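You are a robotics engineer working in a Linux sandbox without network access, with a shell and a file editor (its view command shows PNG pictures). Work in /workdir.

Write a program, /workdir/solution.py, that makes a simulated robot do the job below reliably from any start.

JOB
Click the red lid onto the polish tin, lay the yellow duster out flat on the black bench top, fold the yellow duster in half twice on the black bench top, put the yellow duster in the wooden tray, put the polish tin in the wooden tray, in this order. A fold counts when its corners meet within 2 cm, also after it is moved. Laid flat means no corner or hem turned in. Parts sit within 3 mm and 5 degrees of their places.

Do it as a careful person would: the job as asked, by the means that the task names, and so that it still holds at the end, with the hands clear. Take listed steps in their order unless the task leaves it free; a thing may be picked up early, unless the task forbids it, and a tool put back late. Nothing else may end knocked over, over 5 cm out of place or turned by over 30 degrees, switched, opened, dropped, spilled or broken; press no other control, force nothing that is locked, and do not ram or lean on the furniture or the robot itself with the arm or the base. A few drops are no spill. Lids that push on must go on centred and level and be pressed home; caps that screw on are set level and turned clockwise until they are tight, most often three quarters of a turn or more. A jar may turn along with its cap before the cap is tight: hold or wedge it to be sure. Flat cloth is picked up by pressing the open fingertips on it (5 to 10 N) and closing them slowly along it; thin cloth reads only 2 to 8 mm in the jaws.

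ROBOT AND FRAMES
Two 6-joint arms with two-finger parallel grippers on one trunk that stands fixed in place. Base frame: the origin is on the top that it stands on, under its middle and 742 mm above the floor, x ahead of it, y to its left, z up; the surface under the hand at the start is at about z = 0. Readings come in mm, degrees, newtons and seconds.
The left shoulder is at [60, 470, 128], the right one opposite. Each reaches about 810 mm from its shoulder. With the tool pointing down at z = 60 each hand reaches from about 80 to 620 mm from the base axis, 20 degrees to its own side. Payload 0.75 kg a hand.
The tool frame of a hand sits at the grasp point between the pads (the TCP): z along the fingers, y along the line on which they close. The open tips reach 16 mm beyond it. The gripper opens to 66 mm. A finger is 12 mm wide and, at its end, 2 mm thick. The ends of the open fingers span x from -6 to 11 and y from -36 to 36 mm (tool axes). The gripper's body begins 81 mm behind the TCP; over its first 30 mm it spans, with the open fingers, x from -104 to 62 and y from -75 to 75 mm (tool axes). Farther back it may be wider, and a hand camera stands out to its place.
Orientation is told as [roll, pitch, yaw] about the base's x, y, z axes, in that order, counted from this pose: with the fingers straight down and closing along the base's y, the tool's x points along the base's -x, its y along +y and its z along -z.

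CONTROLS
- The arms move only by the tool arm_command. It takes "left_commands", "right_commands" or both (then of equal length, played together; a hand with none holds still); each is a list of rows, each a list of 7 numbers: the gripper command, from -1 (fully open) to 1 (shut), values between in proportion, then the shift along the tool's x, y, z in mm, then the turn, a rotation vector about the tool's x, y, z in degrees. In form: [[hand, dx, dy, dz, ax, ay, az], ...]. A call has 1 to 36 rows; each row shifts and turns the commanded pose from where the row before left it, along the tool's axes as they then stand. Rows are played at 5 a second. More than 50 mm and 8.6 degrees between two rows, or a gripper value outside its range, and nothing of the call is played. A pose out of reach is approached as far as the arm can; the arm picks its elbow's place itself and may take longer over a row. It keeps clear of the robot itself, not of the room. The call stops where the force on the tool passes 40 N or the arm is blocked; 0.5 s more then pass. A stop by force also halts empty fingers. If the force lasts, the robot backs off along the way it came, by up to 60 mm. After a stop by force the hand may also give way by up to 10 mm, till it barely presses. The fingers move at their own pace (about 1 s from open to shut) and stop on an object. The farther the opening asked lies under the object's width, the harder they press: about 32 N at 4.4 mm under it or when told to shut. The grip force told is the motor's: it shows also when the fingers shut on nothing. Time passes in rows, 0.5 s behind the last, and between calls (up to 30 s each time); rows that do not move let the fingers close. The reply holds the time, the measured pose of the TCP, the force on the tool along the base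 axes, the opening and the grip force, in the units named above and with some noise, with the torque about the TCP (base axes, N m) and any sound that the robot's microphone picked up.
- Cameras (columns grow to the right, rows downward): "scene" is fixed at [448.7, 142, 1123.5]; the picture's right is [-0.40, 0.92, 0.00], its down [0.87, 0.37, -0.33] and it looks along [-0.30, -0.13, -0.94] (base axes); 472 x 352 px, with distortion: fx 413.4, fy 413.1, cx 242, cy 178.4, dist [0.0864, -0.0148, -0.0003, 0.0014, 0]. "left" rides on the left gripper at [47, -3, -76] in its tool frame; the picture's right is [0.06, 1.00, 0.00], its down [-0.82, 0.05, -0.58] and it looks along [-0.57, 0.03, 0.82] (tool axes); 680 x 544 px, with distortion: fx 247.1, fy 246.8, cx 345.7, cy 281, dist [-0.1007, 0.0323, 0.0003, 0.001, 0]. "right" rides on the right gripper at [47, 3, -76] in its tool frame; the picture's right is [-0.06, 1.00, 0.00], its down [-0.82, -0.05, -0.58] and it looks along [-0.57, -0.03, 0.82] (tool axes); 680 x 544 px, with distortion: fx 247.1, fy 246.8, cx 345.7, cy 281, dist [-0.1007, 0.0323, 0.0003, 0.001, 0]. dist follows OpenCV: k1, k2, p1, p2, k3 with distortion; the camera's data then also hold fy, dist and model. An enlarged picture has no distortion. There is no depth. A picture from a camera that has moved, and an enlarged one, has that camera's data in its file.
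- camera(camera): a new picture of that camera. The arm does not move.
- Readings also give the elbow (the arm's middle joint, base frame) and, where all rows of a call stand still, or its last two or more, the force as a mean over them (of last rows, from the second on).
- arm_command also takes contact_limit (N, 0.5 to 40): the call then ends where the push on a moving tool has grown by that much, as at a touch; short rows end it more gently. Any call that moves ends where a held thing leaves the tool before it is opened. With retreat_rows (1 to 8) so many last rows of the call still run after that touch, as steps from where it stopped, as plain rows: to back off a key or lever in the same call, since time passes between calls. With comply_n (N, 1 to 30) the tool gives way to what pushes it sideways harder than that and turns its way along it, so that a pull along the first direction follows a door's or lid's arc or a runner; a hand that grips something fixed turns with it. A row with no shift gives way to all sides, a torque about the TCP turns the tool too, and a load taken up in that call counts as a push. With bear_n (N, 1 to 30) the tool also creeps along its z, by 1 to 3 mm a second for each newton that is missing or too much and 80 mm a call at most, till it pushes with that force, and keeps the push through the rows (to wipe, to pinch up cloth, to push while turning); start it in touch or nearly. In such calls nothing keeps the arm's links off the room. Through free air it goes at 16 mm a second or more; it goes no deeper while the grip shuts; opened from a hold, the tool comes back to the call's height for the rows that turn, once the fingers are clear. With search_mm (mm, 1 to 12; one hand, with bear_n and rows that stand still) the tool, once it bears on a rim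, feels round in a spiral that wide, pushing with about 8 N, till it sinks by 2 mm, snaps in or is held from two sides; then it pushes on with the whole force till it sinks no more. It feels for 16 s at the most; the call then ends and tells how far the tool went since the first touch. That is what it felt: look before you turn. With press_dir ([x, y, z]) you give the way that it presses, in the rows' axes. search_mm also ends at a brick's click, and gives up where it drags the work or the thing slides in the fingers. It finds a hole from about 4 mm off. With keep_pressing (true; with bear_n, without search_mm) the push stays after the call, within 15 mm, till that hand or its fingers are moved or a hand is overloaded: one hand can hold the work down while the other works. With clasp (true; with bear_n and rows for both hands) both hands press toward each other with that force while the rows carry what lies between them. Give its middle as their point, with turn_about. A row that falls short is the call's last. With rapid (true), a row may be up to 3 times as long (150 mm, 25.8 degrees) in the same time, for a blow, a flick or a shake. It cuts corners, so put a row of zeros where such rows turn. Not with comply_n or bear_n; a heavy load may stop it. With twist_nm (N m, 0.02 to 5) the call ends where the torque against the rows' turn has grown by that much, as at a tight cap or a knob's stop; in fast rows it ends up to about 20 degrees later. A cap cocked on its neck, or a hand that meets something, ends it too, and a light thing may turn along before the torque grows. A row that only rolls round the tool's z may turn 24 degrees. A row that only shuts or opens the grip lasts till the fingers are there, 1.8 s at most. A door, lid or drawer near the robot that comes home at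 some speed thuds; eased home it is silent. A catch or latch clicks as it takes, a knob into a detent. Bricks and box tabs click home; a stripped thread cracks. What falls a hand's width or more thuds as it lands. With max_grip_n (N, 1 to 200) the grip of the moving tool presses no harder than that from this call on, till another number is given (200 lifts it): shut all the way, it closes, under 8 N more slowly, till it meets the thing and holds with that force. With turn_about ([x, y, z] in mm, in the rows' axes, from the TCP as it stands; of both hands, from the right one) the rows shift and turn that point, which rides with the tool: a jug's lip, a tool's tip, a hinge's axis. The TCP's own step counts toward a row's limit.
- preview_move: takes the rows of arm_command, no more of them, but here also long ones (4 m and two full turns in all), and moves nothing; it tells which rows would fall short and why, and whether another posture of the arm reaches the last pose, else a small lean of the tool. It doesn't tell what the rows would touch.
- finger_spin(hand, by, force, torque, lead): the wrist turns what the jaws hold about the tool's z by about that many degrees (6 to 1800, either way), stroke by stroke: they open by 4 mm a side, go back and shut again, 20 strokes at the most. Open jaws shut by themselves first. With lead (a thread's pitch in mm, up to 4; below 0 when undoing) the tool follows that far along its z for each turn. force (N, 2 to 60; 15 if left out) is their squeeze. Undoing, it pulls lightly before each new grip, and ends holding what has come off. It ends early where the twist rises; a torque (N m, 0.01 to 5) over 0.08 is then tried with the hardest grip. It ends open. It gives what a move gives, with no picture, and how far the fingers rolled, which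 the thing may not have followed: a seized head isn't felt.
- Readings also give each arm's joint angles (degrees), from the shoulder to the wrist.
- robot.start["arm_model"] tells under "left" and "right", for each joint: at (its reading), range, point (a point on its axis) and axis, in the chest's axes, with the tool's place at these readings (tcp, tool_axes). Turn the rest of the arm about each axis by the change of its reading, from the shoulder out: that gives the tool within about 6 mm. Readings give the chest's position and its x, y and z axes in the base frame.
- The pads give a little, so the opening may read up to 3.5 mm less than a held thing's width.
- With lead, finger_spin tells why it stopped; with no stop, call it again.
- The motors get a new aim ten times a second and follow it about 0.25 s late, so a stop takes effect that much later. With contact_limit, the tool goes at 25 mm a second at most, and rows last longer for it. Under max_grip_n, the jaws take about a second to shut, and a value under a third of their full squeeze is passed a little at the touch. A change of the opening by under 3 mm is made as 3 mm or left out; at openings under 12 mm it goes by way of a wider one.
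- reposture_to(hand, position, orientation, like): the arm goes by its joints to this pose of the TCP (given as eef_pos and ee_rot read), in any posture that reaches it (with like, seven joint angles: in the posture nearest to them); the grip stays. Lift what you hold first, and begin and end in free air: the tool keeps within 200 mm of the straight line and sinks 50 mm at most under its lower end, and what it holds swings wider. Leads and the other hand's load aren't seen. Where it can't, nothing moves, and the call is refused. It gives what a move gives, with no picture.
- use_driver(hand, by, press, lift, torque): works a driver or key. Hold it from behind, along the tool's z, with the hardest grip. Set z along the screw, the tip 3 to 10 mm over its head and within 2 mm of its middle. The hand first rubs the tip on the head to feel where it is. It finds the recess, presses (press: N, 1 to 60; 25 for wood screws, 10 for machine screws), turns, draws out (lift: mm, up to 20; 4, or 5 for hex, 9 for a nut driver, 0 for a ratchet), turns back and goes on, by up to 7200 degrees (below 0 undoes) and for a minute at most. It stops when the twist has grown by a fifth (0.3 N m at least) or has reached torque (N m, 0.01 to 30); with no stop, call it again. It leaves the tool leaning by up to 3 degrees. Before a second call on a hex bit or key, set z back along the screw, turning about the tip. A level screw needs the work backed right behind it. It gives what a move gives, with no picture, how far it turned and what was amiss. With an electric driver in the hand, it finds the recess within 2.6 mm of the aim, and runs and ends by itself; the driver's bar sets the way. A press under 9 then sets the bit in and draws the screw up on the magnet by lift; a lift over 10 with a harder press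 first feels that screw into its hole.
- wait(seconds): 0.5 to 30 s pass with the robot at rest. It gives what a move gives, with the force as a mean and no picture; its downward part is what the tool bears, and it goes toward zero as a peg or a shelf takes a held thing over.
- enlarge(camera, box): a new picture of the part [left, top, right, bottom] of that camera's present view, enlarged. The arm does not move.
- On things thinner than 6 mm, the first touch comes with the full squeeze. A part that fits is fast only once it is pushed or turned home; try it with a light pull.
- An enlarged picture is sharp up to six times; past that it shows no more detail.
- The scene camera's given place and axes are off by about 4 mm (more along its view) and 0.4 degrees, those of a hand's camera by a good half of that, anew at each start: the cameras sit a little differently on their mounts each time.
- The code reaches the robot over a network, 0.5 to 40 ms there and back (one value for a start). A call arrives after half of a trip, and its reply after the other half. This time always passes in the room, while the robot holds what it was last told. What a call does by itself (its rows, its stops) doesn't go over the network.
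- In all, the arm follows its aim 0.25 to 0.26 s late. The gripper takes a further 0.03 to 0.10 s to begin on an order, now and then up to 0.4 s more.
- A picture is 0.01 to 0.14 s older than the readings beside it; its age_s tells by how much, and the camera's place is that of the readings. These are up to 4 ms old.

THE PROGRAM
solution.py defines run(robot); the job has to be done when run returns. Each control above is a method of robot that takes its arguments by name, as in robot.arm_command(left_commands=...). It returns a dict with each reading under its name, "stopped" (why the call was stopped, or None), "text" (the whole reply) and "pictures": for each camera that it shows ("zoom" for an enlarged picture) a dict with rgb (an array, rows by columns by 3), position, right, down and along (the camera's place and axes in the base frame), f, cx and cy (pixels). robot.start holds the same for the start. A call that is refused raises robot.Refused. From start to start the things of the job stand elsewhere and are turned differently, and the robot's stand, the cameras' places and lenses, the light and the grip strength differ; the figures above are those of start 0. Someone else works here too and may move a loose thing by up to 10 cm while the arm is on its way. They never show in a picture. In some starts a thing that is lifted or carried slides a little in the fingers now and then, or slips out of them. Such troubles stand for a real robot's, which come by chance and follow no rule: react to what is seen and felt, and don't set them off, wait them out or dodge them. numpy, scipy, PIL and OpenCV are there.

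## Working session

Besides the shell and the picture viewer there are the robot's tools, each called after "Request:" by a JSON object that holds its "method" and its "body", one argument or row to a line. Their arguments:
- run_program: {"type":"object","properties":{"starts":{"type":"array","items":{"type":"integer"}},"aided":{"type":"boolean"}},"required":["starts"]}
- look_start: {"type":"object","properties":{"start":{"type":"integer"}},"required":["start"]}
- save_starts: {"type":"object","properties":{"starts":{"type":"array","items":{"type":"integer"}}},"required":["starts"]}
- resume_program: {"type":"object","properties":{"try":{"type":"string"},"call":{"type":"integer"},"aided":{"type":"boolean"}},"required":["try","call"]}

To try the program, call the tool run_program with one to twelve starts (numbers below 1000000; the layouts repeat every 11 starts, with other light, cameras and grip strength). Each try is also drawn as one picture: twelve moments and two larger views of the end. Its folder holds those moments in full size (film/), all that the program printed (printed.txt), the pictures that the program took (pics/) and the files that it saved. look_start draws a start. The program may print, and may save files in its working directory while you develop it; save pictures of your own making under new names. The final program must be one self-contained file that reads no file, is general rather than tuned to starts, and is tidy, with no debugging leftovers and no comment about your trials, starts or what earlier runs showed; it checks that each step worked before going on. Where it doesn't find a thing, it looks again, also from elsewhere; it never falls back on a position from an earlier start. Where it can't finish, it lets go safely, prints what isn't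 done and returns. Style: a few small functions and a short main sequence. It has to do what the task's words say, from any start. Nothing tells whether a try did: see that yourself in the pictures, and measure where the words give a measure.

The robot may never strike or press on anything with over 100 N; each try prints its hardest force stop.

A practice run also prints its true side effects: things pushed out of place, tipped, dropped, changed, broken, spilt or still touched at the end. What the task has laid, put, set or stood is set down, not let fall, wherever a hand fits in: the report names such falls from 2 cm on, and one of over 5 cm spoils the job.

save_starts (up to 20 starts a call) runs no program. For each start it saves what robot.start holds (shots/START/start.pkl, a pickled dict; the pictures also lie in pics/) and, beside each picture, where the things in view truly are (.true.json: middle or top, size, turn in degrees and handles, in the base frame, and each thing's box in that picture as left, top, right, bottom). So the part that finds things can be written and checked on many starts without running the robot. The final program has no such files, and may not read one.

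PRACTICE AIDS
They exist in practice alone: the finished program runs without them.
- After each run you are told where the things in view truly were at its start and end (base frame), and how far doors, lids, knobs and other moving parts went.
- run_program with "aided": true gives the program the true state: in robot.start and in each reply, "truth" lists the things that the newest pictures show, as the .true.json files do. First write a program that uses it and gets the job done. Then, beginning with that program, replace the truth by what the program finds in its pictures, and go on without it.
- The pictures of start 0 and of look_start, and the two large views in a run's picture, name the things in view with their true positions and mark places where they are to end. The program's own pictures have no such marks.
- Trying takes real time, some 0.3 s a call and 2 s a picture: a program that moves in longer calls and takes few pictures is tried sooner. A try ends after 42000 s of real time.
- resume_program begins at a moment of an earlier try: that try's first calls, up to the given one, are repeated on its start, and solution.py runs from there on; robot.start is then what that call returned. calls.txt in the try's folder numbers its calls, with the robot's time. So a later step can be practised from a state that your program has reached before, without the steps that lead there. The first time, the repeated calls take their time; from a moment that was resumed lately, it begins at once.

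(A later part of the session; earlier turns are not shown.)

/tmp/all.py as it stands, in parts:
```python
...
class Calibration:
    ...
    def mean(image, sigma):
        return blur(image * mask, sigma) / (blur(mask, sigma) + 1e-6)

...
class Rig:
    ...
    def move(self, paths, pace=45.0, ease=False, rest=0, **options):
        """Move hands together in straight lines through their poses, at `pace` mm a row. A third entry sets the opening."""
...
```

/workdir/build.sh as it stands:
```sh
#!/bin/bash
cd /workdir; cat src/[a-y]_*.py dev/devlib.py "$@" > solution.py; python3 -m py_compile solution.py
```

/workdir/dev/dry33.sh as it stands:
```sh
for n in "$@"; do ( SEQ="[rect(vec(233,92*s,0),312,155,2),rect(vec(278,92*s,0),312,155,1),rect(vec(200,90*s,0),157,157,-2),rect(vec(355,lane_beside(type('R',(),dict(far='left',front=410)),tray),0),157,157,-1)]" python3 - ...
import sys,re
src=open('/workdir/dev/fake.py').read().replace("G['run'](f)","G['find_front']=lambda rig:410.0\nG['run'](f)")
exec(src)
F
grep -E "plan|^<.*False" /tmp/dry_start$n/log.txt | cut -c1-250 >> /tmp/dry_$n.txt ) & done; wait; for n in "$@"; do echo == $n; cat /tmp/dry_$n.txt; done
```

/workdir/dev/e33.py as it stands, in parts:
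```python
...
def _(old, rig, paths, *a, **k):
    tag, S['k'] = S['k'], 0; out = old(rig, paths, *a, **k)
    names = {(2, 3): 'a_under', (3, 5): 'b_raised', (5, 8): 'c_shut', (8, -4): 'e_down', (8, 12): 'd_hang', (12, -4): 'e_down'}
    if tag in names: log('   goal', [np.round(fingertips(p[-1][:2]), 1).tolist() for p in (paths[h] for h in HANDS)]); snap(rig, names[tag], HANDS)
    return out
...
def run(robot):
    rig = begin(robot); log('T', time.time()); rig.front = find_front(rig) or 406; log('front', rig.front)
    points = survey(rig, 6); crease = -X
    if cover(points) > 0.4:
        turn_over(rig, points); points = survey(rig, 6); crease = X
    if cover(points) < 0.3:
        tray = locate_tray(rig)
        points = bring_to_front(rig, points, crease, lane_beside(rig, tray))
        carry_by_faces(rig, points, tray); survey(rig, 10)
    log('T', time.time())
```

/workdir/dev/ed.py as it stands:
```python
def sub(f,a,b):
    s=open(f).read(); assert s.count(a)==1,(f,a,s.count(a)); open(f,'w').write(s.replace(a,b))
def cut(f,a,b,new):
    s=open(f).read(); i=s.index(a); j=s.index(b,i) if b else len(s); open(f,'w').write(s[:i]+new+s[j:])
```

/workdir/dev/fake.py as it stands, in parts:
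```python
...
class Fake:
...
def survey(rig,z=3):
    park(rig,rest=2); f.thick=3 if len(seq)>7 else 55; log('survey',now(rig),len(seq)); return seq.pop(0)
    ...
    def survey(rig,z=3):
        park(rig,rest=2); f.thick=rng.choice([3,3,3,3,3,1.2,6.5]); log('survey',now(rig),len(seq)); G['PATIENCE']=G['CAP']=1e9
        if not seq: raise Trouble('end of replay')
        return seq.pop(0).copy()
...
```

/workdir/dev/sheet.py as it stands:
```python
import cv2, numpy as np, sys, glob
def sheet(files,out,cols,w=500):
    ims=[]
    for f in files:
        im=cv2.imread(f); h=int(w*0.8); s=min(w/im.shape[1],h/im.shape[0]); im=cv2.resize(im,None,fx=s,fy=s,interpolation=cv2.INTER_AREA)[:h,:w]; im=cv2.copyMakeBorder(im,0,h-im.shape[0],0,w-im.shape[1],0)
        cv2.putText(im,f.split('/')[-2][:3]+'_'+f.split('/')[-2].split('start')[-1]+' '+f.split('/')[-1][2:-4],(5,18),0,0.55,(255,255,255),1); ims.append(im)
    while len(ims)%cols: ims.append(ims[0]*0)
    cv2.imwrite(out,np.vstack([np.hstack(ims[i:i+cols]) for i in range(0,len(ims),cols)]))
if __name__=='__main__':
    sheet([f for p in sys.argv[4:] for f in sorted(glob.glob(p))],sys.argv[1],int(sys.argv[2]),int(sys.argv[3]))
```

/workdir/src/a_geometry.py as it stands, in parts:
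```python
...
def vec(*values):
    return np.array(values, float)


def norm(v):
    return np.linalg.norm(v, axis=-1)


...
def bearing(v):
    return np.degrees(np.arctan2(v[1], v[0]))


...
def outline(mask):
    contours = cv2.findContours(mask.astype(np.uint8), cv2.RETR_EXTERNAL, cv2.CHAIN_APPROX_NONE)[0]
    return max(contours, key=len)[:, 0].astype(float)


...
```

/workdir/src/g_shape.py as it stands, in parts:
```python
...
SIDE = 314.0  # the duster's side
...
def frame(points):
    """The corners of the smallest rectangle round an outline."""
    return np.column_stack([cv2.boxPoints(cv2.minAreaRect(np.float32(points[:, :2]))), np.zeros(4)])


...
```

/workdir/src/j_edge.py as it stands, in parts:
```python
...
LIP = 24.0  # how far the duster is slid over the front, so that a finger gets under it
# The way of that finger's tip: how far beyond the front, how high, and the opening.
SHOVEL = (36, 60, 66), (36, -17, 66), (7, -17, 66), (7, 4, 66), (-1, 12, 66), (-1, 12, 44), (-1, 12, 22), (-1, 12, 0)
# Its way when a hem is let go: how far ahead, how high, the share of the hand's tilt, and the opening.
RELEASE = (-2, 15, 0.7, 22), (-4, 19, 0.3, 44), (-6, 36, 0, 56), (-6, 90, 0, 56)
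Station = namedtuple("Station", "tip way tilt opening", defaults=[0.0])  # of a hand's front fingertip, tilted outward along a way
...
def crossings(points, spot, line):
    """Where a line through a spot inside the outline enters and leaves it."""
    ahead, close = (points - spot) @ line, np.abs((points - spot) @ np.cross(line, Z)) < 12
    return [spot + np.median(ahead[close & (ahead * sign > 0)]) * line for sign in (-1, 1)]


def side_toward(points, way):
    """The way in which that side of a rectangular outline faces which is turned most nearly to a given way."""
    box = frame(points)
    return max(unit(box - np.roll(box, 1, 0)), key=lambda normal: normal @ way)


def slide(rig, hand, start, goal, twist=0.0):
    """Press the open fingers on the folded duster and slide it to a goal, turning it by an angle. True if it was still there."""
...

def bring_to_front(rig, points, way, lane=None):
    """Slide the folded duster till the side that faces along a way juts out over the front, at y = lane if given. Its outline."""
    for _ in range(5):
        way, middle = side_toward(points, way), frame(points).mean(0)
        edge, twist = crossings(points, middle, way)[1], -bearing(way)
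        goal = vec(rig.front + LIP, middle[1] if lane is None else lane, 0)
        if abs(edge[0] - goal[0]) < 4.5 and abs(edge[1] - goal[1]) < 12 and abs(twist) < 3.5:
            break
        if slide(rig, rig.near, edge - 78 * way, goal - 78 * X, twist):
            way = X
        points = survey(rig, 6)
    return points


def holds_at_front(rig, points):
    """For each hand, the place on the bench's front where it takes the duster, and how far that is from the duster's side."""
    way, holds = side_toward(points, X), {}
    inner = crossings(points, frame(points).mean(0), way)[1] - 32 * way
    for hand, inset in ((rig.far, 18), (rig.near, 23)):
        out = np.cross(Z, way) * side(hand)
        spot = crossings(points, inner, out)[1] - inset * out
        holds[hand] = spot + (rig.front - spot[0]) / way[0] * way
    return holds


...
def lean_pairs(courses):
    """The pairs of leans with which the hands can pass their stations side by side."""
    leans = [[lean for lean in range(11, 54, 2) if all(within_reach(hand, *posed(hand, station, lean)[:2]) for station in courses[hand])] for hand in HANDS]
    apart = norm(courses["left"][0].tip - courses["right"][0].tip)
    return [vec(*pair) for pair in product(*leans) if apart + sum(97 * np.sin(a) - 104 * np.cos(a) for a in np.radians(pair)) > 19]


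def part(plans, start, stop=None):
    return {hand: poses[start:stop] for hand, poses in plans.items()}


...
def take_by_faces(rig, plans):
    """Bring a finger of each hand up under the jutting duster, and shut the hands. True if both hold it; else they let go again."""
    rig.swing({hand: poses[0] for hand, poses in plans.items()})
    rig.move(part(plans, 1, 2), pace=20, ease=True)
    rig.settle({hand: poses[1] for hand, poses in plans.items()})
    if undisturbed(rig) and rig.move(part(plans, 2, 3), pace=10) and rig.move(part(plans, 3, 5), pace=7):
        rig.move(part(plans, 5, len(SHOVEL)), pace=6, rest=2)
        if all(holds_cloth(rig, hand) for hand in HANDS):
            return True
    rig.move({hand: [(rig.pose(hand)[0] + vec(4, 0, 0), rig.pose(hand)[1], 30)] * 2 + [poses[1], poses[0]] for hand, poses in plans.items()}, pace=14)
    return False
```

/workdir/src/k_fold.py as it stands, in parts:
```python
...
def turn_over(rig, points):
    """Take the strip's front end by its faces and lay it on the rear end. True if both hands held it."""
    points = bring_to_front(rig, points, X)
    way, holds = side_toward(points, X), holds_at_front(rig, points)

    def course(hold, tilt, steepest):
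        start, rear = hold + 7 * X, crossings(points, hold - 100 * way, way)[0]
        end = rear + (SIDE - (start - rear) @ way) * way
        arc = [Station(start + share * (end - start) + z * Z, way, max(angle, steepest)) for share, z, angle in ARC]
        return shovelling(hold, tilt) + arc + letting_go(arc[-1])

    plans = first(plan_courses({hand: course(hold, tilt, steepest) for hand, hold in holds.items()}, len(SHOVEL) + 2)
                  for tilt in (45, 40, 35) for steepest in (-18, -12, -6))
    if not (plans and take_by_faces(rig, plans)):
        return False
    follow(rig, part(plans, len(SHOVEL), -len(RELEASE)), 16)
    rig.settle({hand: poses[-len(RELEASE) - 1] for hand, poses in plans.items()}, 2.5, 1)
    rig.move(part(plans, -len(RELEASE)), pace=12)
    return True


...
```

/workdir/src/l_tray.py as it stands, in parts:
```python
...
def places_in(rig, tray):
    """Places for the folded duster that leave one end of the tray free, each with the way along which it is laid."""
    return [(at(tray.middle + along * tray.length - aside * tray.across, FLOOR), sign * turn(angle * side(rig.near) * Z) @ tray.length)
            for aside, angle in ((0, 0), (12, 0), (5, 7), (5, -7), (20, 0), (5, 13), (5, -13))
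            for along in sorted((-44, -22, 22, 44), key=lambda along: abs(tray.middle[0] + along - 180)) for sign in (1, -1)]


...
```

```bash
cd /workdir; cat runs/057_start210/log.txt | cut -c1-330; python3 dev/sheet.py /tmp/a.png 4 480 'runs/057_start210/k_0[12]*.png'; ls runs/057_start210/k_*png | wc -l
```

```text
T 1798832974.8567324
front 406.25
   duster LIE 1 t=327 cover=0.503 sides=[316.4 153.4 311.  153.9] frame=[320.1 158.2] [[392, -164, 1], [396, -167, 3], [82, -178, 2], [83, -171, 1]] open 0.51 top 16.0 pairs 7 all 314 xy 314
> turn_over t=327 .
> slide t=327 right [313.  -97.5   0. ] [352.2 -99.9   0. ] -1.7589819560436895
< slide True
   duster LIE 2 t=340 cover=0.484 sides=[154.9 296.5 148.2 300.4] frame=[158.5 308.5] [[422, -175, -9], [427, -178, -10], [117, -172, 2], [118, -165, 1]] open 0.51 top 15.0 pairs 7 all 310 xy 310
> slide t=340 right [ 340.  -104.2    0. ] [ 352.2 -102.4    0. ] 1.4563976983928233
< slide True
   duster LIE 3 t=353 cover=0.449 sides=[278.1 155.  281.3 152.8] frame=[285.2 158.3] [[422, -169, -25], [424, -172, -27], [129, -173, 2], [130, -165, 1]] open 0.47 top 15.0 pairs 8 all 296 xy 295
> slide t=353 right [ 329.3 -100.1    0. ] [ 352.2 -100.3    0. ] -0.18246146769798244
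< slide True
   duster LIE 4 t=366 cover=0.412 sides=[155.2 261.  153.4 250.8] frame=[158.1 263.4] [[419, -172, -46], [419, -176, -47], [151, -171, 2], [152, -163, 1]] open 0.44 top 15.0 pairs 8 all 272 xy 268
> slide t=366 right [ 329.8 -101.7    0. ] [ 352.2 -100.8    0. ] 1.019455065331001
< slide True
   duster LIE 5 t=379 cover=0.373 sides=[227.2 153.4 234.9 155.1] frame=[236.5 158. ] [[410, -167, -75], [411, -171, -75], [176, -172, 1], [176, -165, 1]] open 0.4 top 16.0 pairs 7 all 247 xy 235
> slide t=379 right [ 328.1 -100.1    0. ] [ 352.2 -100.1    0. ] -0.01571350755433347
< slide True
   duster LIE 6 t=392 cover=0.331 sides=[154.9 209.  152.8 201.9] frame=[157.8 211.7] [[414, -172, -96], [415, -174, -97], [201, -171, 2], [201, -164, 1]] open 0.35 top 16.0 pairs 7 all 236 xy 214
   plan {'left': (45, -18, [47, 33], array([405.2, -40.2,  12. ]), array([300.6, -39.2,  13. ]), -1), 'right': (45, -18, [21, 21], array([ 405.2, -156.6,   12. ]), array([ 295. , -155.6,   13. ]), -1)}
> take_by_faces t=392
   goal [[389.9, -40.2, 6.3], [389.9, -156.6, 6.3]]
   duster a_under t=400 tips [[391.0, -39.0, -0.4], [389.9, -156.5, 6.8]] w=[66.0, 66.0] [[414, -171, -96], [415, -174, -97], [202, -171, 2], [202, -163, 1]] open 0.35 top 15.0 pairs 8 all 235 xy 213
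   goal [[381.9, -40.2, 35.3], [381.9, -156.6, 35.3]]
   duster b_raised t=401 tips [[379.5, -38.8, 33.8], [381.9, -156.2, 36.9]] w=[65.5, 66.0] [[407, -165, -64], [408, -167, -61], [202, -171, 2], [202, -163, 1]] open 0.36 top 26.0 pairs 8 all 215 xy 206
   goal [[405.2, -40.2, 12.0], [405.2, -156.6, 12.0]]
   duster c_shut t=404 tips [[404.0, -40.2, 16.3], [406.9, -154.2, 18.1]] w=[0.0, 3.5] [[413, -185, -57], [414, -186, -52], [202, -171, 2], [202, -163, 1]] open 0.37 top 21.0 pairs 8 all 220 xy 213
< take_by_faces False
< turn_over False
   duster LIE 7 t=410 cover=0.323 sides=[197.3 155.1 202.7 152.9] frame=[205.6 158.1] [[410, -168, -106], [411, -170, -104], [207, -173, 2], [206, -165, 1]] open 0.36 top 15.0 pairs 8 all 230 xy 205
T 1798833114.9554293
16
```

```bash
cd /workdir && python3 - <<'E'
import sys; sys.path.insert(0,'dev')
from ed import *
f='src/j_edge.py'
cut(f,'def bring_to_front','def holds_at_front','''def bring_to_front(rig, points, way, length, lane=None):
    """Slide the folded duster till the side that faces along a way juts out over the front, at y = lane if given. Its outline.

    What juts out sags, so it is reckoned from the opposite side and the duster's length.
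    """
    for _ in range(5):
        way, middle = side_toward(points, way), frame(points).mean(0)
        edge, twist = crossings(points, middle, way)[0] + length * way, -bearing(way)
        goal = vec(rig.front + LIP, middle[1] if lane is None else lane, 0)
        if abs(edge[0] - goal[0]) < 4.5 and abs(edge[1] - goal[1]) < 12 and abs(twist) < 3.5:
            break
        behind = max(78, edge[0] - rig.front + 50)
        if slide(rig, rig.near, edge - behind * way, goal - behind * X, twist):
            way = X
        points = survey(rig, 6)
    return points


''')
sub('src/k_fold.py','bring_to_front(rig, points, X)','bring_to_front(rig, points, X, SIDE)')
sub('dev/e33.py','crease, lane_beside','crease, norm(np.subtract(*crossings(points, frame(points).mean(0), side_toward(points, crease)))), lane_beside')
E
./build.sh dev/cached.py dev/e33.py && bash dev/dry33.sh 12
```

```text
== 12
time 76 calls 34 left 8
   plan {'left': (45, -12, [45, 33], array([409. , -30.2,  12. ]), array([138.9, -34.9,  13. ]), 1), 'right': (45, -12, [23, 23], array([ 409. , -144.2,   12. ]), array([ 142.9, -148.9,   13. ]), 1)}
   plan {'left': (45, -30, [23, 23], array([409. ,  89.5,  12. ]), array([236. , 301.3,  19. ]), -174), 'right': (45, -30, [43, 43], array([409. , -26.5,  12. ]), array([250.2, 186.1,  19. ]), -174)}
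```

Request:
{"method": "resume_program", "body": {
  "try": "054_start210",
  "call": 256,
  "aided": true
}}

```text
start 210: the program ran to its end; ended at 410 s after 99 calls; force stops 0; side effects: none; picture: runs/058_start210/film.png
truly, at the start (base frame, mm): polish tin middle [333.0, -314.0, 18.0], turned 115.0 degrees; polish tin lid middle [254.0, -461.0, 7.0], turned 87.0 degrees; yellow duster middle [-141.0, -60.0, 23.0], its own corners [[-80.0, -84.0, 1.0], [-99.0, 50.0, 2.0], [-107.0, -101.0, 10.0], [-190.0, -171.0, 1.0]], 22% lying open; black bench top top [90.0, 0.0, 0.0], turned 90.0 degrees; wooden tray top [145.0, 232.0, 6.0], turned 97.0 degrees; wooden tray middle [145.0, 232.0, 14.0], turned 97.0 degrees
truly, at the end (base frame, mm): polish tin middle [283.0, -536.0, 18.0], turned 76.0 degrees; polish tin lid middle [283.0, -536.0, 33.0], turned 85.0 degrees; yellow duster middle [233.0, 242.0, 9.0], its own corners [[170.0, 162.0, 13.0], [169.0, 157.0, 12.0], [158.0, 161.0, 8.0], [162.0, 168.0, 7.0]], 27% lying open; black bench top top [90.0, 0.0, 0.0], turned 90.0 degrees; wooden tray top [184.0, 230.0, 6.0], turned 96.0 degrees; wooden tray middle [184.0, 230.0, 14.0], turned 96.0 degrees
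```

```bash
cd /workdir; cat runs/058_start210/log.txt | cut -c1-330; ls runs/058_start210/k_*png
```

```text
T 1798833174.8272805
front 406.25
   duster LIE 1 t=327 cover=0.503 sides=[316.4 153.4 311.  153.9] frame=[320.1 158.2] [[392, -164, 1], [396, -167, 3], [82, -178, 2], [83, -171, 1]] open 0.51 top 16.0 pairs 7 all 314 xy 314
> turn_over t=327 .
> slide t=327 right [312.3 -97.5   0. ] [352.2 -99.9   0. ] -1.7589819560436895
< slide True
   duster LIE 2 t=340 cover=0.476 sides=[153.5 294.9 148.  299.5] frame=[158.4 305.9] [[425, -171, -10], [429, -173, -11], [119, -169, 2], [120, -161, 1]] open 0.5 top 15.0 pairs 8 all 310 xy 310
   plan {'left': (45, -12, [47, 33], array([405.2, -40.7,  12. ]), array([138.4, -35. ,  13. ]), -1), 'right': (45, -12, [21, 21], array([ 405.2, -156.7,   12. ]), array([ 131.6, -150.8,   13. ]), -1)}
> take_by_faces t=340
   goal [[389.9, -40.7, 6.3], [389.9, -156.7, 6.3]]
   duster a_under t=348 tips [[389.0, -41.4, 8.7], [389.1, -157.4, 6.9]] w=[65.8, 66.0] [[416, -169, -11], [417, -171, -11], [119, -169, 2], [120, -161, 1]] open 0.49 top 15.0 pairs 8 all 298 xy 298
   goal [[381.9, -40.7, 35.3], [381.9, -156.7, 35.3]]
   duster b_raised t=350 tips [[379.5, -41.5, 37.6], [382.1, -157.1, 36.5]] w=[65.5, 66.0] [[409, -169, 23], [413, -171, 23], [119, -169, 2], [120, -161, 1]] open 0.48 top 31.0 pairs 8 all 295 xy 294
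   goal [[405.2, -40.7, 12.0], [405.2, -156.7, 12.0]]
   duster c_shut t=352 tips [[403.7, -42.7, 21.6], [406.2, -155.8, 16.6]] w=[2.0, 2.5] [[420, -165, 26], [423, -164, 32], [119, -169, 2], [120, -161, 1]] open 0.48 top 32.0 pairs 8 all 306 xy 304
< take_by_faces True
   goal [[138.4, -35.0, 13.0], [131.6, -150.8, 13.0]]
   duster e_down t=358 tips [[142.4, -35.1, 14.3], [136.1, -152.8, 14.2]] w=[1.8, 2.5] [[135, -162, 31], [132, -161, 34], [98, -162, 3], [99, -155, 1]] open 0.26 top 34.0 pairs 7 all 47 xy 37
< turn_over True
   duster LIE 3 t=364 cover=0.253 sides=[157.3 154.6 156.7 154.7] frame=[161.1 158.2] [[103, -156, 9], [101, -161, 8], [90, -161, 2], [91, -154, 1]] open 0.26 top 18.0 pairs 7 all 16 xy 14
> slide t=364 right [173.9 -96.2   0. ] [352.2  25.    0. ] 6.079132925557075
< slide True
   duster LIE 4 t=381 cover=0.250 sides=[158.4 151.4 157.9 152.7] frame=[160.6 158.3] [[286, -40, 9], [284, -46, 7], [274, -47, 2], [274, -40, 1]] open 0.27 top 17.0 pairs 7 all 16 xy 14
> carry_by_faces t=381 .
   plan {'left': (45, -30, [23, 23], array([405.2,  85.7,  12. ]), array([249., 302.,  19.]), -174), 'right': (45, -30, [45, 45], array([405.2, -31.8,  12. ]), array([262.1, 185.3,  19. ]), -174)}
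> take_by_faces t=381
   goal [[389.9, 85.7, 6.3], [389.9, -31.8, 6.3]]
   duster a_under t=389 tips [[389.7, 86.2, -3.8], [392.6, -34.6, 7.7]] w=[65.8, 65.5] [[286, -40, 9], [284, -46, 7], [274, -47, 2], [274, -40, 1]] open 0.27 top 17.0 pairs 7 all 16 xy 14
   goal [[381.9, 85.7, 35.3], [381.9, -31.8, 35.3]]
   duster b_raised t=391 tips [[383.5, 87.6, 36.2], [382.4, -31.5, 37.2]] w=[65.8, 65.5] [[286, -40, 9], [284, -46, 7], [274, -47, 2], [274, -40, 1]] open 0.25 top 37.0 pairs 7 all 16 xy 14
   goal [[405.2, 85.7, 12.0], [405.2, -31.8, 12.0]]
   duster c_shut t=393 tips [[403.7, 83.7, 18.1], [405.1, -28.7, 20.9]] w=[3.5, 4.5] [[286, -41, 8], [284, -47, 7], [274, -47, 2], [275, -40, 1]] open 0.26 top 35.0 pairs 7 all 15 xy 13
< take_by_faces True
   goal [[89.9, 285.3, 178.0], [103.0, 168.5, 178.0]]
   duster d_hang t=399 tips [[88.9, 285.3, 177.3], [99.5, 169.2, 175.1]] w=[3.2, 4.5] [[89, 155, 49], [90, 147, 48], [106, 155, 34], [105, 164, 37]] open 0.06 top 196.0 pairs 10 all 25 xy 23
   goal [[249.0, 302.0, 19.0], [262.1, 185.3, 19.0]]
   duster e_down t=402 tips [[243.3, 305.7, 17.9], [250.3, 190.6, 23.5]] w=[3.5, 5.2] [[131, 166, 13], [132, 159, 12], [121, 163, 9], [124, 170, 7]] open 0.24 top 38.0 pairs 8 all 14 xy 14
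< carry_by_faces True
   duster LIE 5 t=410 cover=0.258 sides=[154.9 155.9 150.3 156.1] frame=[163.5 163. ] [[170, 162, 13], [169, 157, 12], [158, 161, 8], [162, 168, 7]] open 0.27 top 21.0 pairs 8 all 14 xy 13
T 1798833394.7174995
runs/058_start210/k_01lie.png
runs/058_start210/k_02a_under_left.png
runs/058_start210/k_02a_under_right.png
runs/058_start210/k_02a_under_zoom.png
runs/058_start210/k_02b_raised_left.png
runs/058_start210/k_02b_raised_right.png
runs/058_start210/k_02b_raised_zoom.png
runs/058_start210/k_02c_shut_left.png
runs/058_start210/k_02c_shut_right.png
runs/058_start210/k_02c_shut_zoom.png
runs/058_start210/k_02e_down_left.png
runs/058_start210/k_02e_down_right.png
runs/058_start210/k_02e_down_zoom.png
runs/058_start210/k_02lie.png
runs/058_start210/k_03lie.png
runs/058_start210/k_04a_under_left.png
runs/058_start210/k_04a_under_right.png
runs/058_start210/k_04a_under_zoom.png
runs/058_start210/k_04b_raised_left.png
runs/058_start210/k_04b_raised_right.png
runs/058_start210/k_04b_raised_zoom.png
runs/058_start210/k_04c_shut_left.png
runs/058_start210/k_04c_shut_right.png
runs/058_start210/k_04c_shut_zoom.png
runs/058_start210/k_04d_hang_left.png
runs/058_start210/k_04d_hang_right.png
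runs/058_start210/k_04d_hang_zoom.png
runs/058_start210/k_04e_down_left.png
runs/058_start210/k_04e_down_right.png
runs/058_start210/k_04e_down_zoom.png
runs/058_start210/k_04lie.png
runs/058_start210/k_05lie.png
```

```bash
cd /workdir; python3 dev/sheet.py /tmp/a.png 4 480 'runs/058_start210/k_02a_under_*t.png' 'runs/058_start210/k_02b_raised_*t.png' 'runs/058_start210/k_02c_shut_*t.png' 'runs/058_start210/k_02e_down_*.png' 'runs/058_start210/k_03lie.png' 'runs/058_start210/k_04b_raised_*t.png'; python3 dev/sheet.py /tmp/b.png 4 480 'runs/058_start210/k_04c_shut_*t.png' 'runs/058_start210/k_04d_hang_*t.png' 'runs/058_start210/k_04e_down_*.png' 'runs/058_start210/k_05lie.png'
```

```text
(no output)
```

View /tmp/a.png

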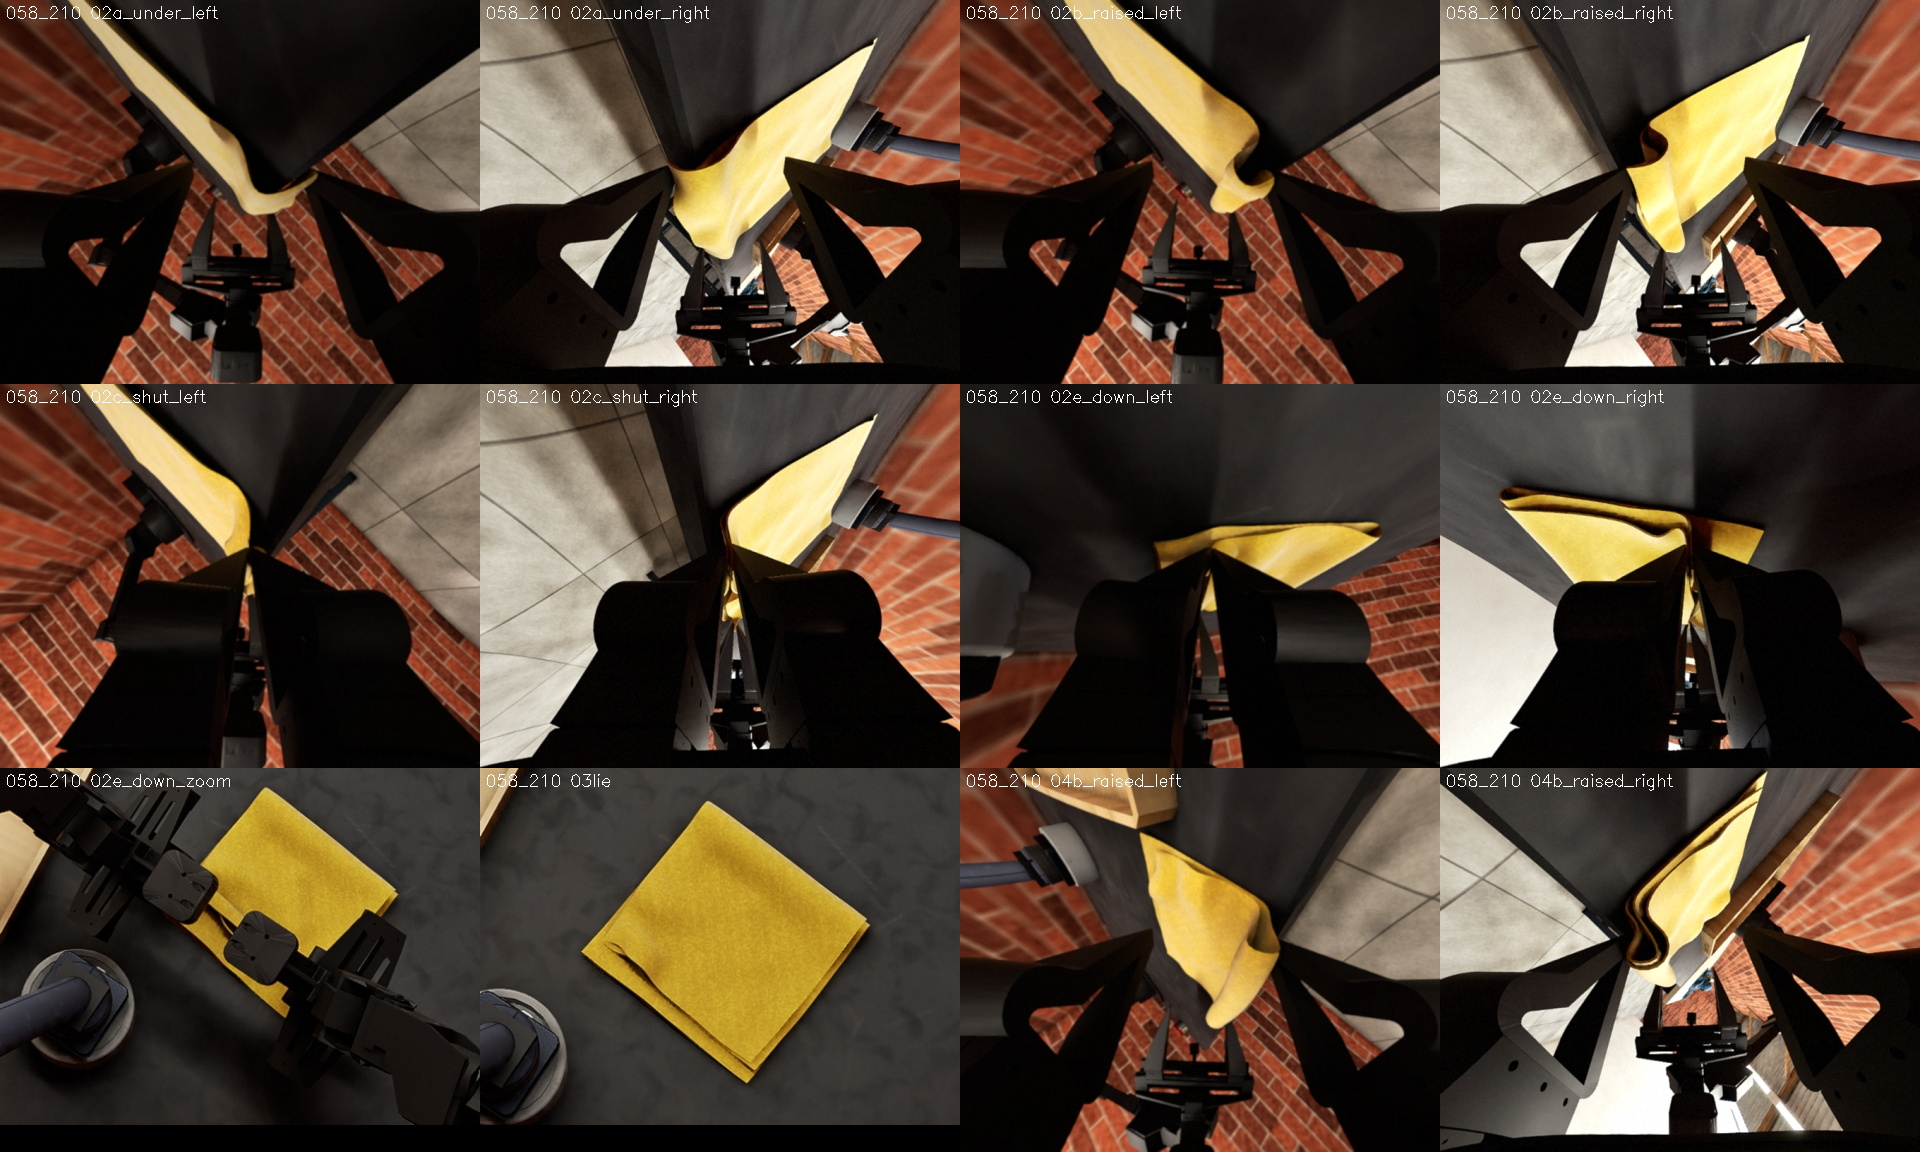

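View /tmp/b.png

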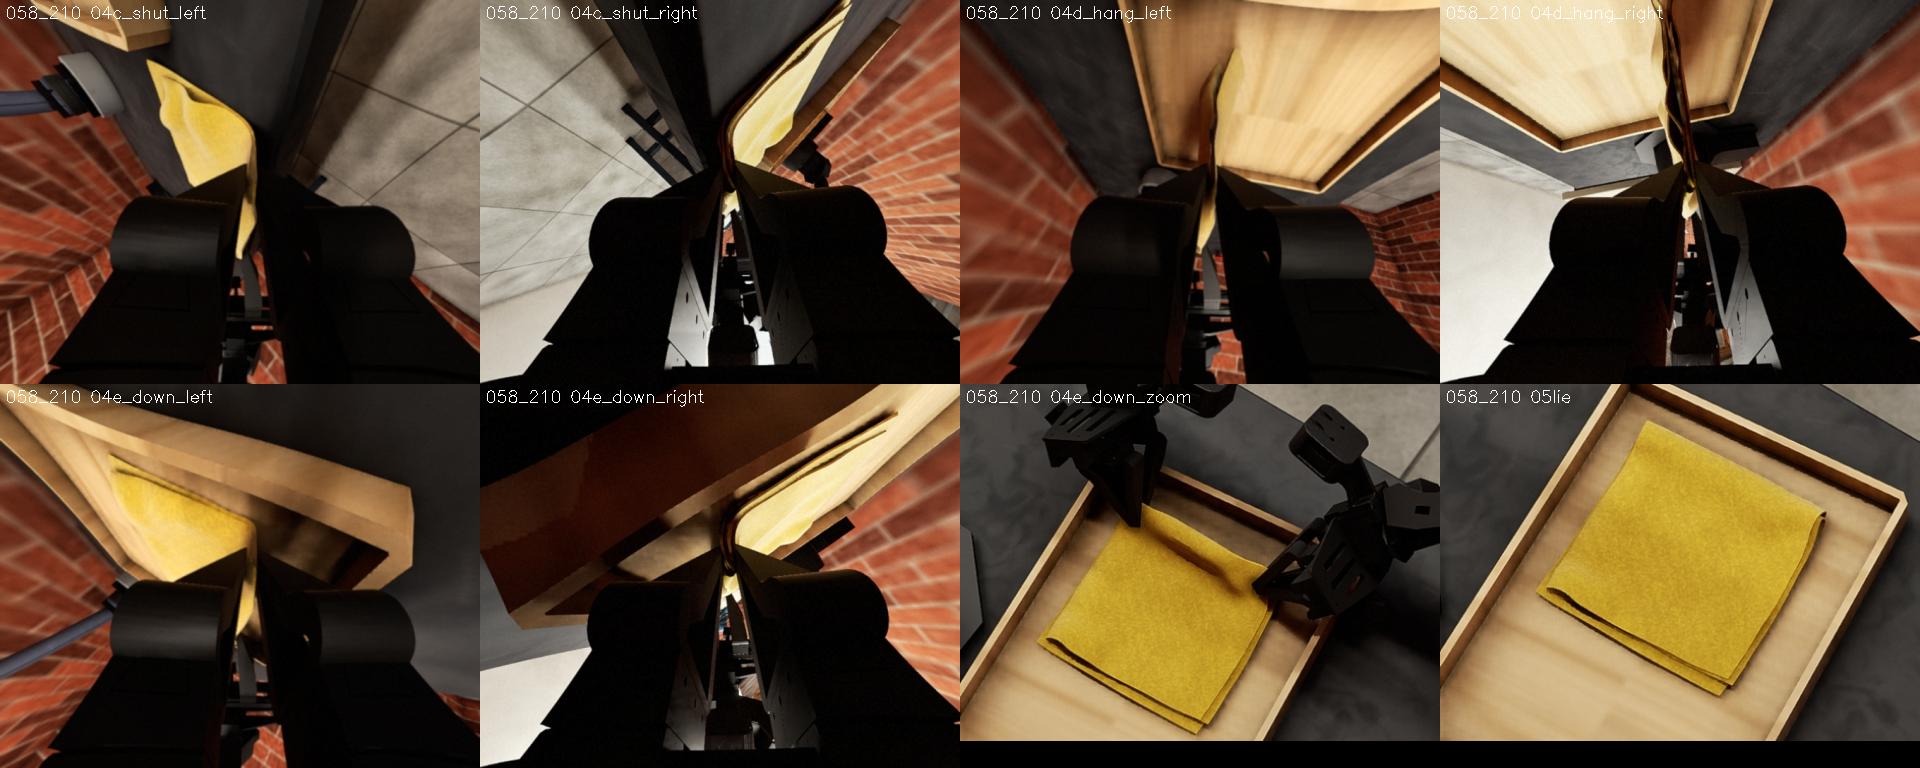

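```bash
cd /workdir && python3 - <<'E'
import sys; sys.path.insert(0,'dev')
from ed import *
f='src/j_edge.py'
cut(f,'SHOVEL = ','\n','SHOVEL = (36, 60, 66), (36, -25, 66), (9, -25, 66), (12, -10, 66), (11, 2, 66), (5, 11, 66), (4, 10, 44), (3, 9, 22), (3, 8, 0)')
cut(f,'RELEASE = ','\n','RELEASE = (-1, 16, 0.9, 22), (-6, 34, 0.6, 28), (-8, 90, 0, 28)')
sub(f,'range(11, 54, 2)','range(11, 49, 2)')
sub(f,"rig.move(part(plans, 3, 5), pace=7):\n        rig.move(part(plans, 5, len(SHOVEL))","rig.move(part(plans, 3, 6), pace=6, contact_limit=24):\n        rig.move(part(plans, 6, len(SHOVEL))")
f='src/k_fold.py'
cut(f,'ARC = ','\n','ARC = (0.12, 46, 30), (0.32, 95, 16), (0.52, 126, 4), (0.68, 110, -8), (0.84, 65, -18), (0.96, 27, -18), (1, 13, -18)')
sub(f,"end = rear + (SIDE - (start - rear) @ way) * way","end = rear + (SIDE + 9 - (start - rear) @ way) * way")
sub('src/l_tray.py','(-44, -22, 22, 44)','(-40, -22, 22, 36)')
sub('dev/e33.py',"names = {(2, 3): 'a_under', (3, 5): 'b_raised', (5, 8): 'c_shut', (8, -4): 'e_down', (8, 12): 'd_hang', (12, -4): 'e_down'}","names = {(2, 3): 'a_under', (3, 6): 'b_raised', (6, 9): 'c_shut', (9, -3): 'e_down', (9, 13): 'd_hang', (13, -3): 'e_down'}")
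E
./build.sh dev/cached.py dev/e33.py && bash dev/dry33.sh 11 12 13 14 15 16 17 19 9 10 | cut -c1-260
```

```text
== 11
time 76 calls 34 left 8
   plan {'left': (45, -18, [47, 35], array([421. , -30.2,   2. ]), array([158.7, -34.6,  27. ]), 1), 'right': (45, -18, [21, 21], array([ 421. , -144.2,    2. ]), array([ 162.5, -148.5,   27. ]), 1)}
   plan {'left': (45, -30, [23, 21], array([421. ,  89.5,   2. ]), array([216.6, 299.2,  26. ]), -174), 'right': (45, -30, [43, 43], array([421. , -26.5,   2. ]), array([230.7, 184.1,  26. ]), -174)}
== 12
time 76 calls 34 left 8
   plan {'left': (45, -18, [47, 35], array([421. , -30.2,   2. ]), array([158.7, -34.6,  27. ]), 1), 'right': (45, -18, [21, 21], array([ 421. , -144.2,    2. ]), array([ 162.5, -148.5,   27. ]), 1)}
   plan {'left': (45, -30, [23, 21], array([421. ,  89.5,   2. ]), array([216.1, 299.2,  26. ]), -174), 'right': (45, -30, [43, 43], array([421. , -26.5,   2. ]), array([230.3, 184. ,  26. ]), -174)}
== 13
time 76 calls 34 left 8
   plan {'left': (45, -18, [47, 35], array([421. , -30.2,   2. ]), array([158.7, -34.6,  27. ]), 1), 'right': (45, -18, [21, 21], array([ 421. , -144.2,    2. ]), array([ 162.5, -148.5,   27. ]), 1)}
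   plan {'left': (45, -30, [31, 27], array([421. ,  54.5,   2. ]), array([237.1, 280.6,  26. ]), 176), 'right': (45, -30, [31, 31], array([421. , -61.5,   2. ]), array([231. , 164.7,  26. ]), 176)}
== 14
t 61.4 right TRUNK [ 57.6 137.7 190.6]
t 61.4 right TRUNK [ 34.1 152.1 190.8]
time 76 calls 34 left 8
   plan {'left': (45, -18, [47, 35], array([421. , -30.2,   2. ]), array([158.7, -34.6,  27. ]), 1), 'right': (45, -18, [21, 21], array([ 421. , -144.2,    2. ]), array([ 162.5, -148.5,   27. ]), 1)}
   plan {'left': (45, -30, [23, 21], array([421. ,  89.5,   2. ]), array([172.1, 267.7,  26. ]), 171), 'right': (45, -30, [35, 35], array([421. , -26.5,   2. ]), array([155.9, 152.9,  26. ]), 171)}
== 15
time 75 calls 34 left 8
   plan {'left': (45, -18, [47, 35], array([421. , -30.2,   2. ]), array([158.7, -34.6,  27. ]), 1), 'right': (45, -18, [21, 21], array([ 421. , -144.2,    2. ]), array([ 162.5, -148.5,   27. ]), 1)}
   plan {'left': (45, -30, [37, 37], array([421. ,   9.5,   2. ]), array([241.1, 232.6,  26. ]), 176), 'right': (45, -30, [21, 21], array([ 421. , -106.5,    2. ]), array([235. , 116.7,  26. ]), 176)}
== 16
time 76 calls 34 left 8
   plan {'left': (45, -18, [47, 35], array([421. , -30.2,   2. ]), array([158.7, -34.6,  27. ]), 1), 'right': (45, -18, [21, 21], array([ 421. , -144.2,    2. ]), array([ 162.5, -148.5,   27. ]), 1)}
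   plan {'left': (45, -30, [23, 23], array([421. ,  89.5,   2. ]), array([190. , 301.7,  26. ]), -169), 'right': (45, -30, [47, 47], array([421. , -26.5,   2. ]), array([214.1, 188.3,  26. ]), -169)}
== 17
t 61.4 right TRUNK [ 37.4 148.1 190.8]
t 66.9 right TRUNK [ 27.  161.1 154.8]
time 76 calls 34 left 8
   plan {'left': (45, -18, [47, 35], array([421. , -30.2,   2. ]), array([158.7, -34.6,  27. ]), 1), 'right': (45, -18, [21, 21], array([ 421. , -144.2,    2. ]), array([ 162.5, -148.5,   27. ]), 1)}
   plan {'left': (45, -30, [23, 21], array([421. ,  89.5,   2. ]), array([168.2, 274.4,  26. ]), 175), 'right': (45, -30, [35, 35], array([421. , -26.5,   2. ]), array([160.1, 158.6,  26. ]), 175)}
== 19
time 76 calls 34 left 8
   plan {'left': (45, -18, [47, 35], array([421. , -30.2,   2. ]), array([158.7, -34.6,  27. ]), 1), 'right': (45, -18, [21, 21], array([ 421. , -144.2,    2. ]), array([ 162.5, -148.5,   27. ]), 1)}
   plan {'left': (45, -30, [27, 25], array([421. ,  69.5,   2. ]), array([214.5, 284.4,  26. ]), -176), 'right': (45, -30, [37, 37], array([421. , -46.5,   2. ]), array([224.6, 168.8,  26. ]), -176)}
== 9
time 77 calls 34 left 8
   plan {'left': (45, -18, [47, 35], array([421. , -30.2,   2. ]), array([158.7, -34.6,  27. ]), 1), 'right': (45, -18, [21, 21], array([ 421. , -144.2,    2. ]), array([ 162.5, -148.5,   27. ]), 1)}
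   plan {'left': (45, -30, [25, 25], array([421. ,  79.5,   2. ]), array([196., 283.,  26.]), -166), 'right': (45, -30, [47, 47], array([421. , -36.5,   2. ]), array([226. , 170.9,  26. ]), -166)}
== 10
time 76 calls 34 left 8
   plan {'left': (45, -18, [47, 35], array([421. , -30.2,   2. ]), array([158.7, -34.6,  27. ]), 1), 'right': (45, -18, [21, 21], array([ 421. , -144.2,    2. ]), array([ 162.5, -148.5,   27. ]), 1)}
   plan {'left': (45, -30, [23, 19], array([421. ,  89.5,   2. ]), array([192.1, 311.4,  26. ]), -172), 'right': (45, -30, [45, 45], array([421. , -26.5,   2. ]), array([210.2, 196.8,  26. ]), -172)}
```

```bash
cd /workdir && ls && ls src dev && wc -l src/*.py solution.py
```

```text
__pycache__
build.sh
dev
old
pics
runs
shots
solution.py
src
start0
v
dev:
ba.py
cached.py
caltest.py
camerr.py
devlib.py
devlib_cached.py
dry33.sh
e18.py
e19.py
e20.py
e21.py
e22.py
e23.py
e24.py
e25.py
e26.py
e27.py
e28.py
e29.py
e30.py
e31.py
e32.py
e33.py
ed.py
fake.py
fake2.py
fake3.py
fake4.py
fit.py
fr.py
full.py
lib0.py
mont.py
o1.py
o10.py
o11.py
o12.py
o13.py
o14.py
o15.py
o16.py
o17.py
o18.py
o19.py
o2.py
o20.py
o21.py
o22.py
o23.py
o24.py
o25.py
o26.py
o27.py
o28.py
o29.py
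o3.py
o30.py
o31.py
o32.py
o33.py
o34.py
o35.py
o36.py
o37.py
o38.py
o39.py
o4.py
o40.py
o41.py
o5.py
o6.py
o7.py
o8.py
o9.py
packets.py
seq.py
sheet.py
t1.py
tiles.py

src:
a_geometry.py
b_calib.py
c_rig.py
d_setup.py
e_find.py
f_tin.py
g_shape.py
h_handle.py
i_flatten.py
j_edge.py
k_fold.py
l_tray.py
m_main.py
   242 src/a_geometry.py
   124 src/b_calib.py
   141 src/c_rig.py
    63 src/d_setup.py
   103 src/e_find.py
   157 src/f_tin.py
   135 src/g_shape.py
   205 src/h_handle.py
   214 src/i_flatten.py
   131 src/j_edge.py
    92 src/k_fold.py
   127 src/l_tray.py
    40 src/m_main.py
  1868 solution.py
  3642 total
```

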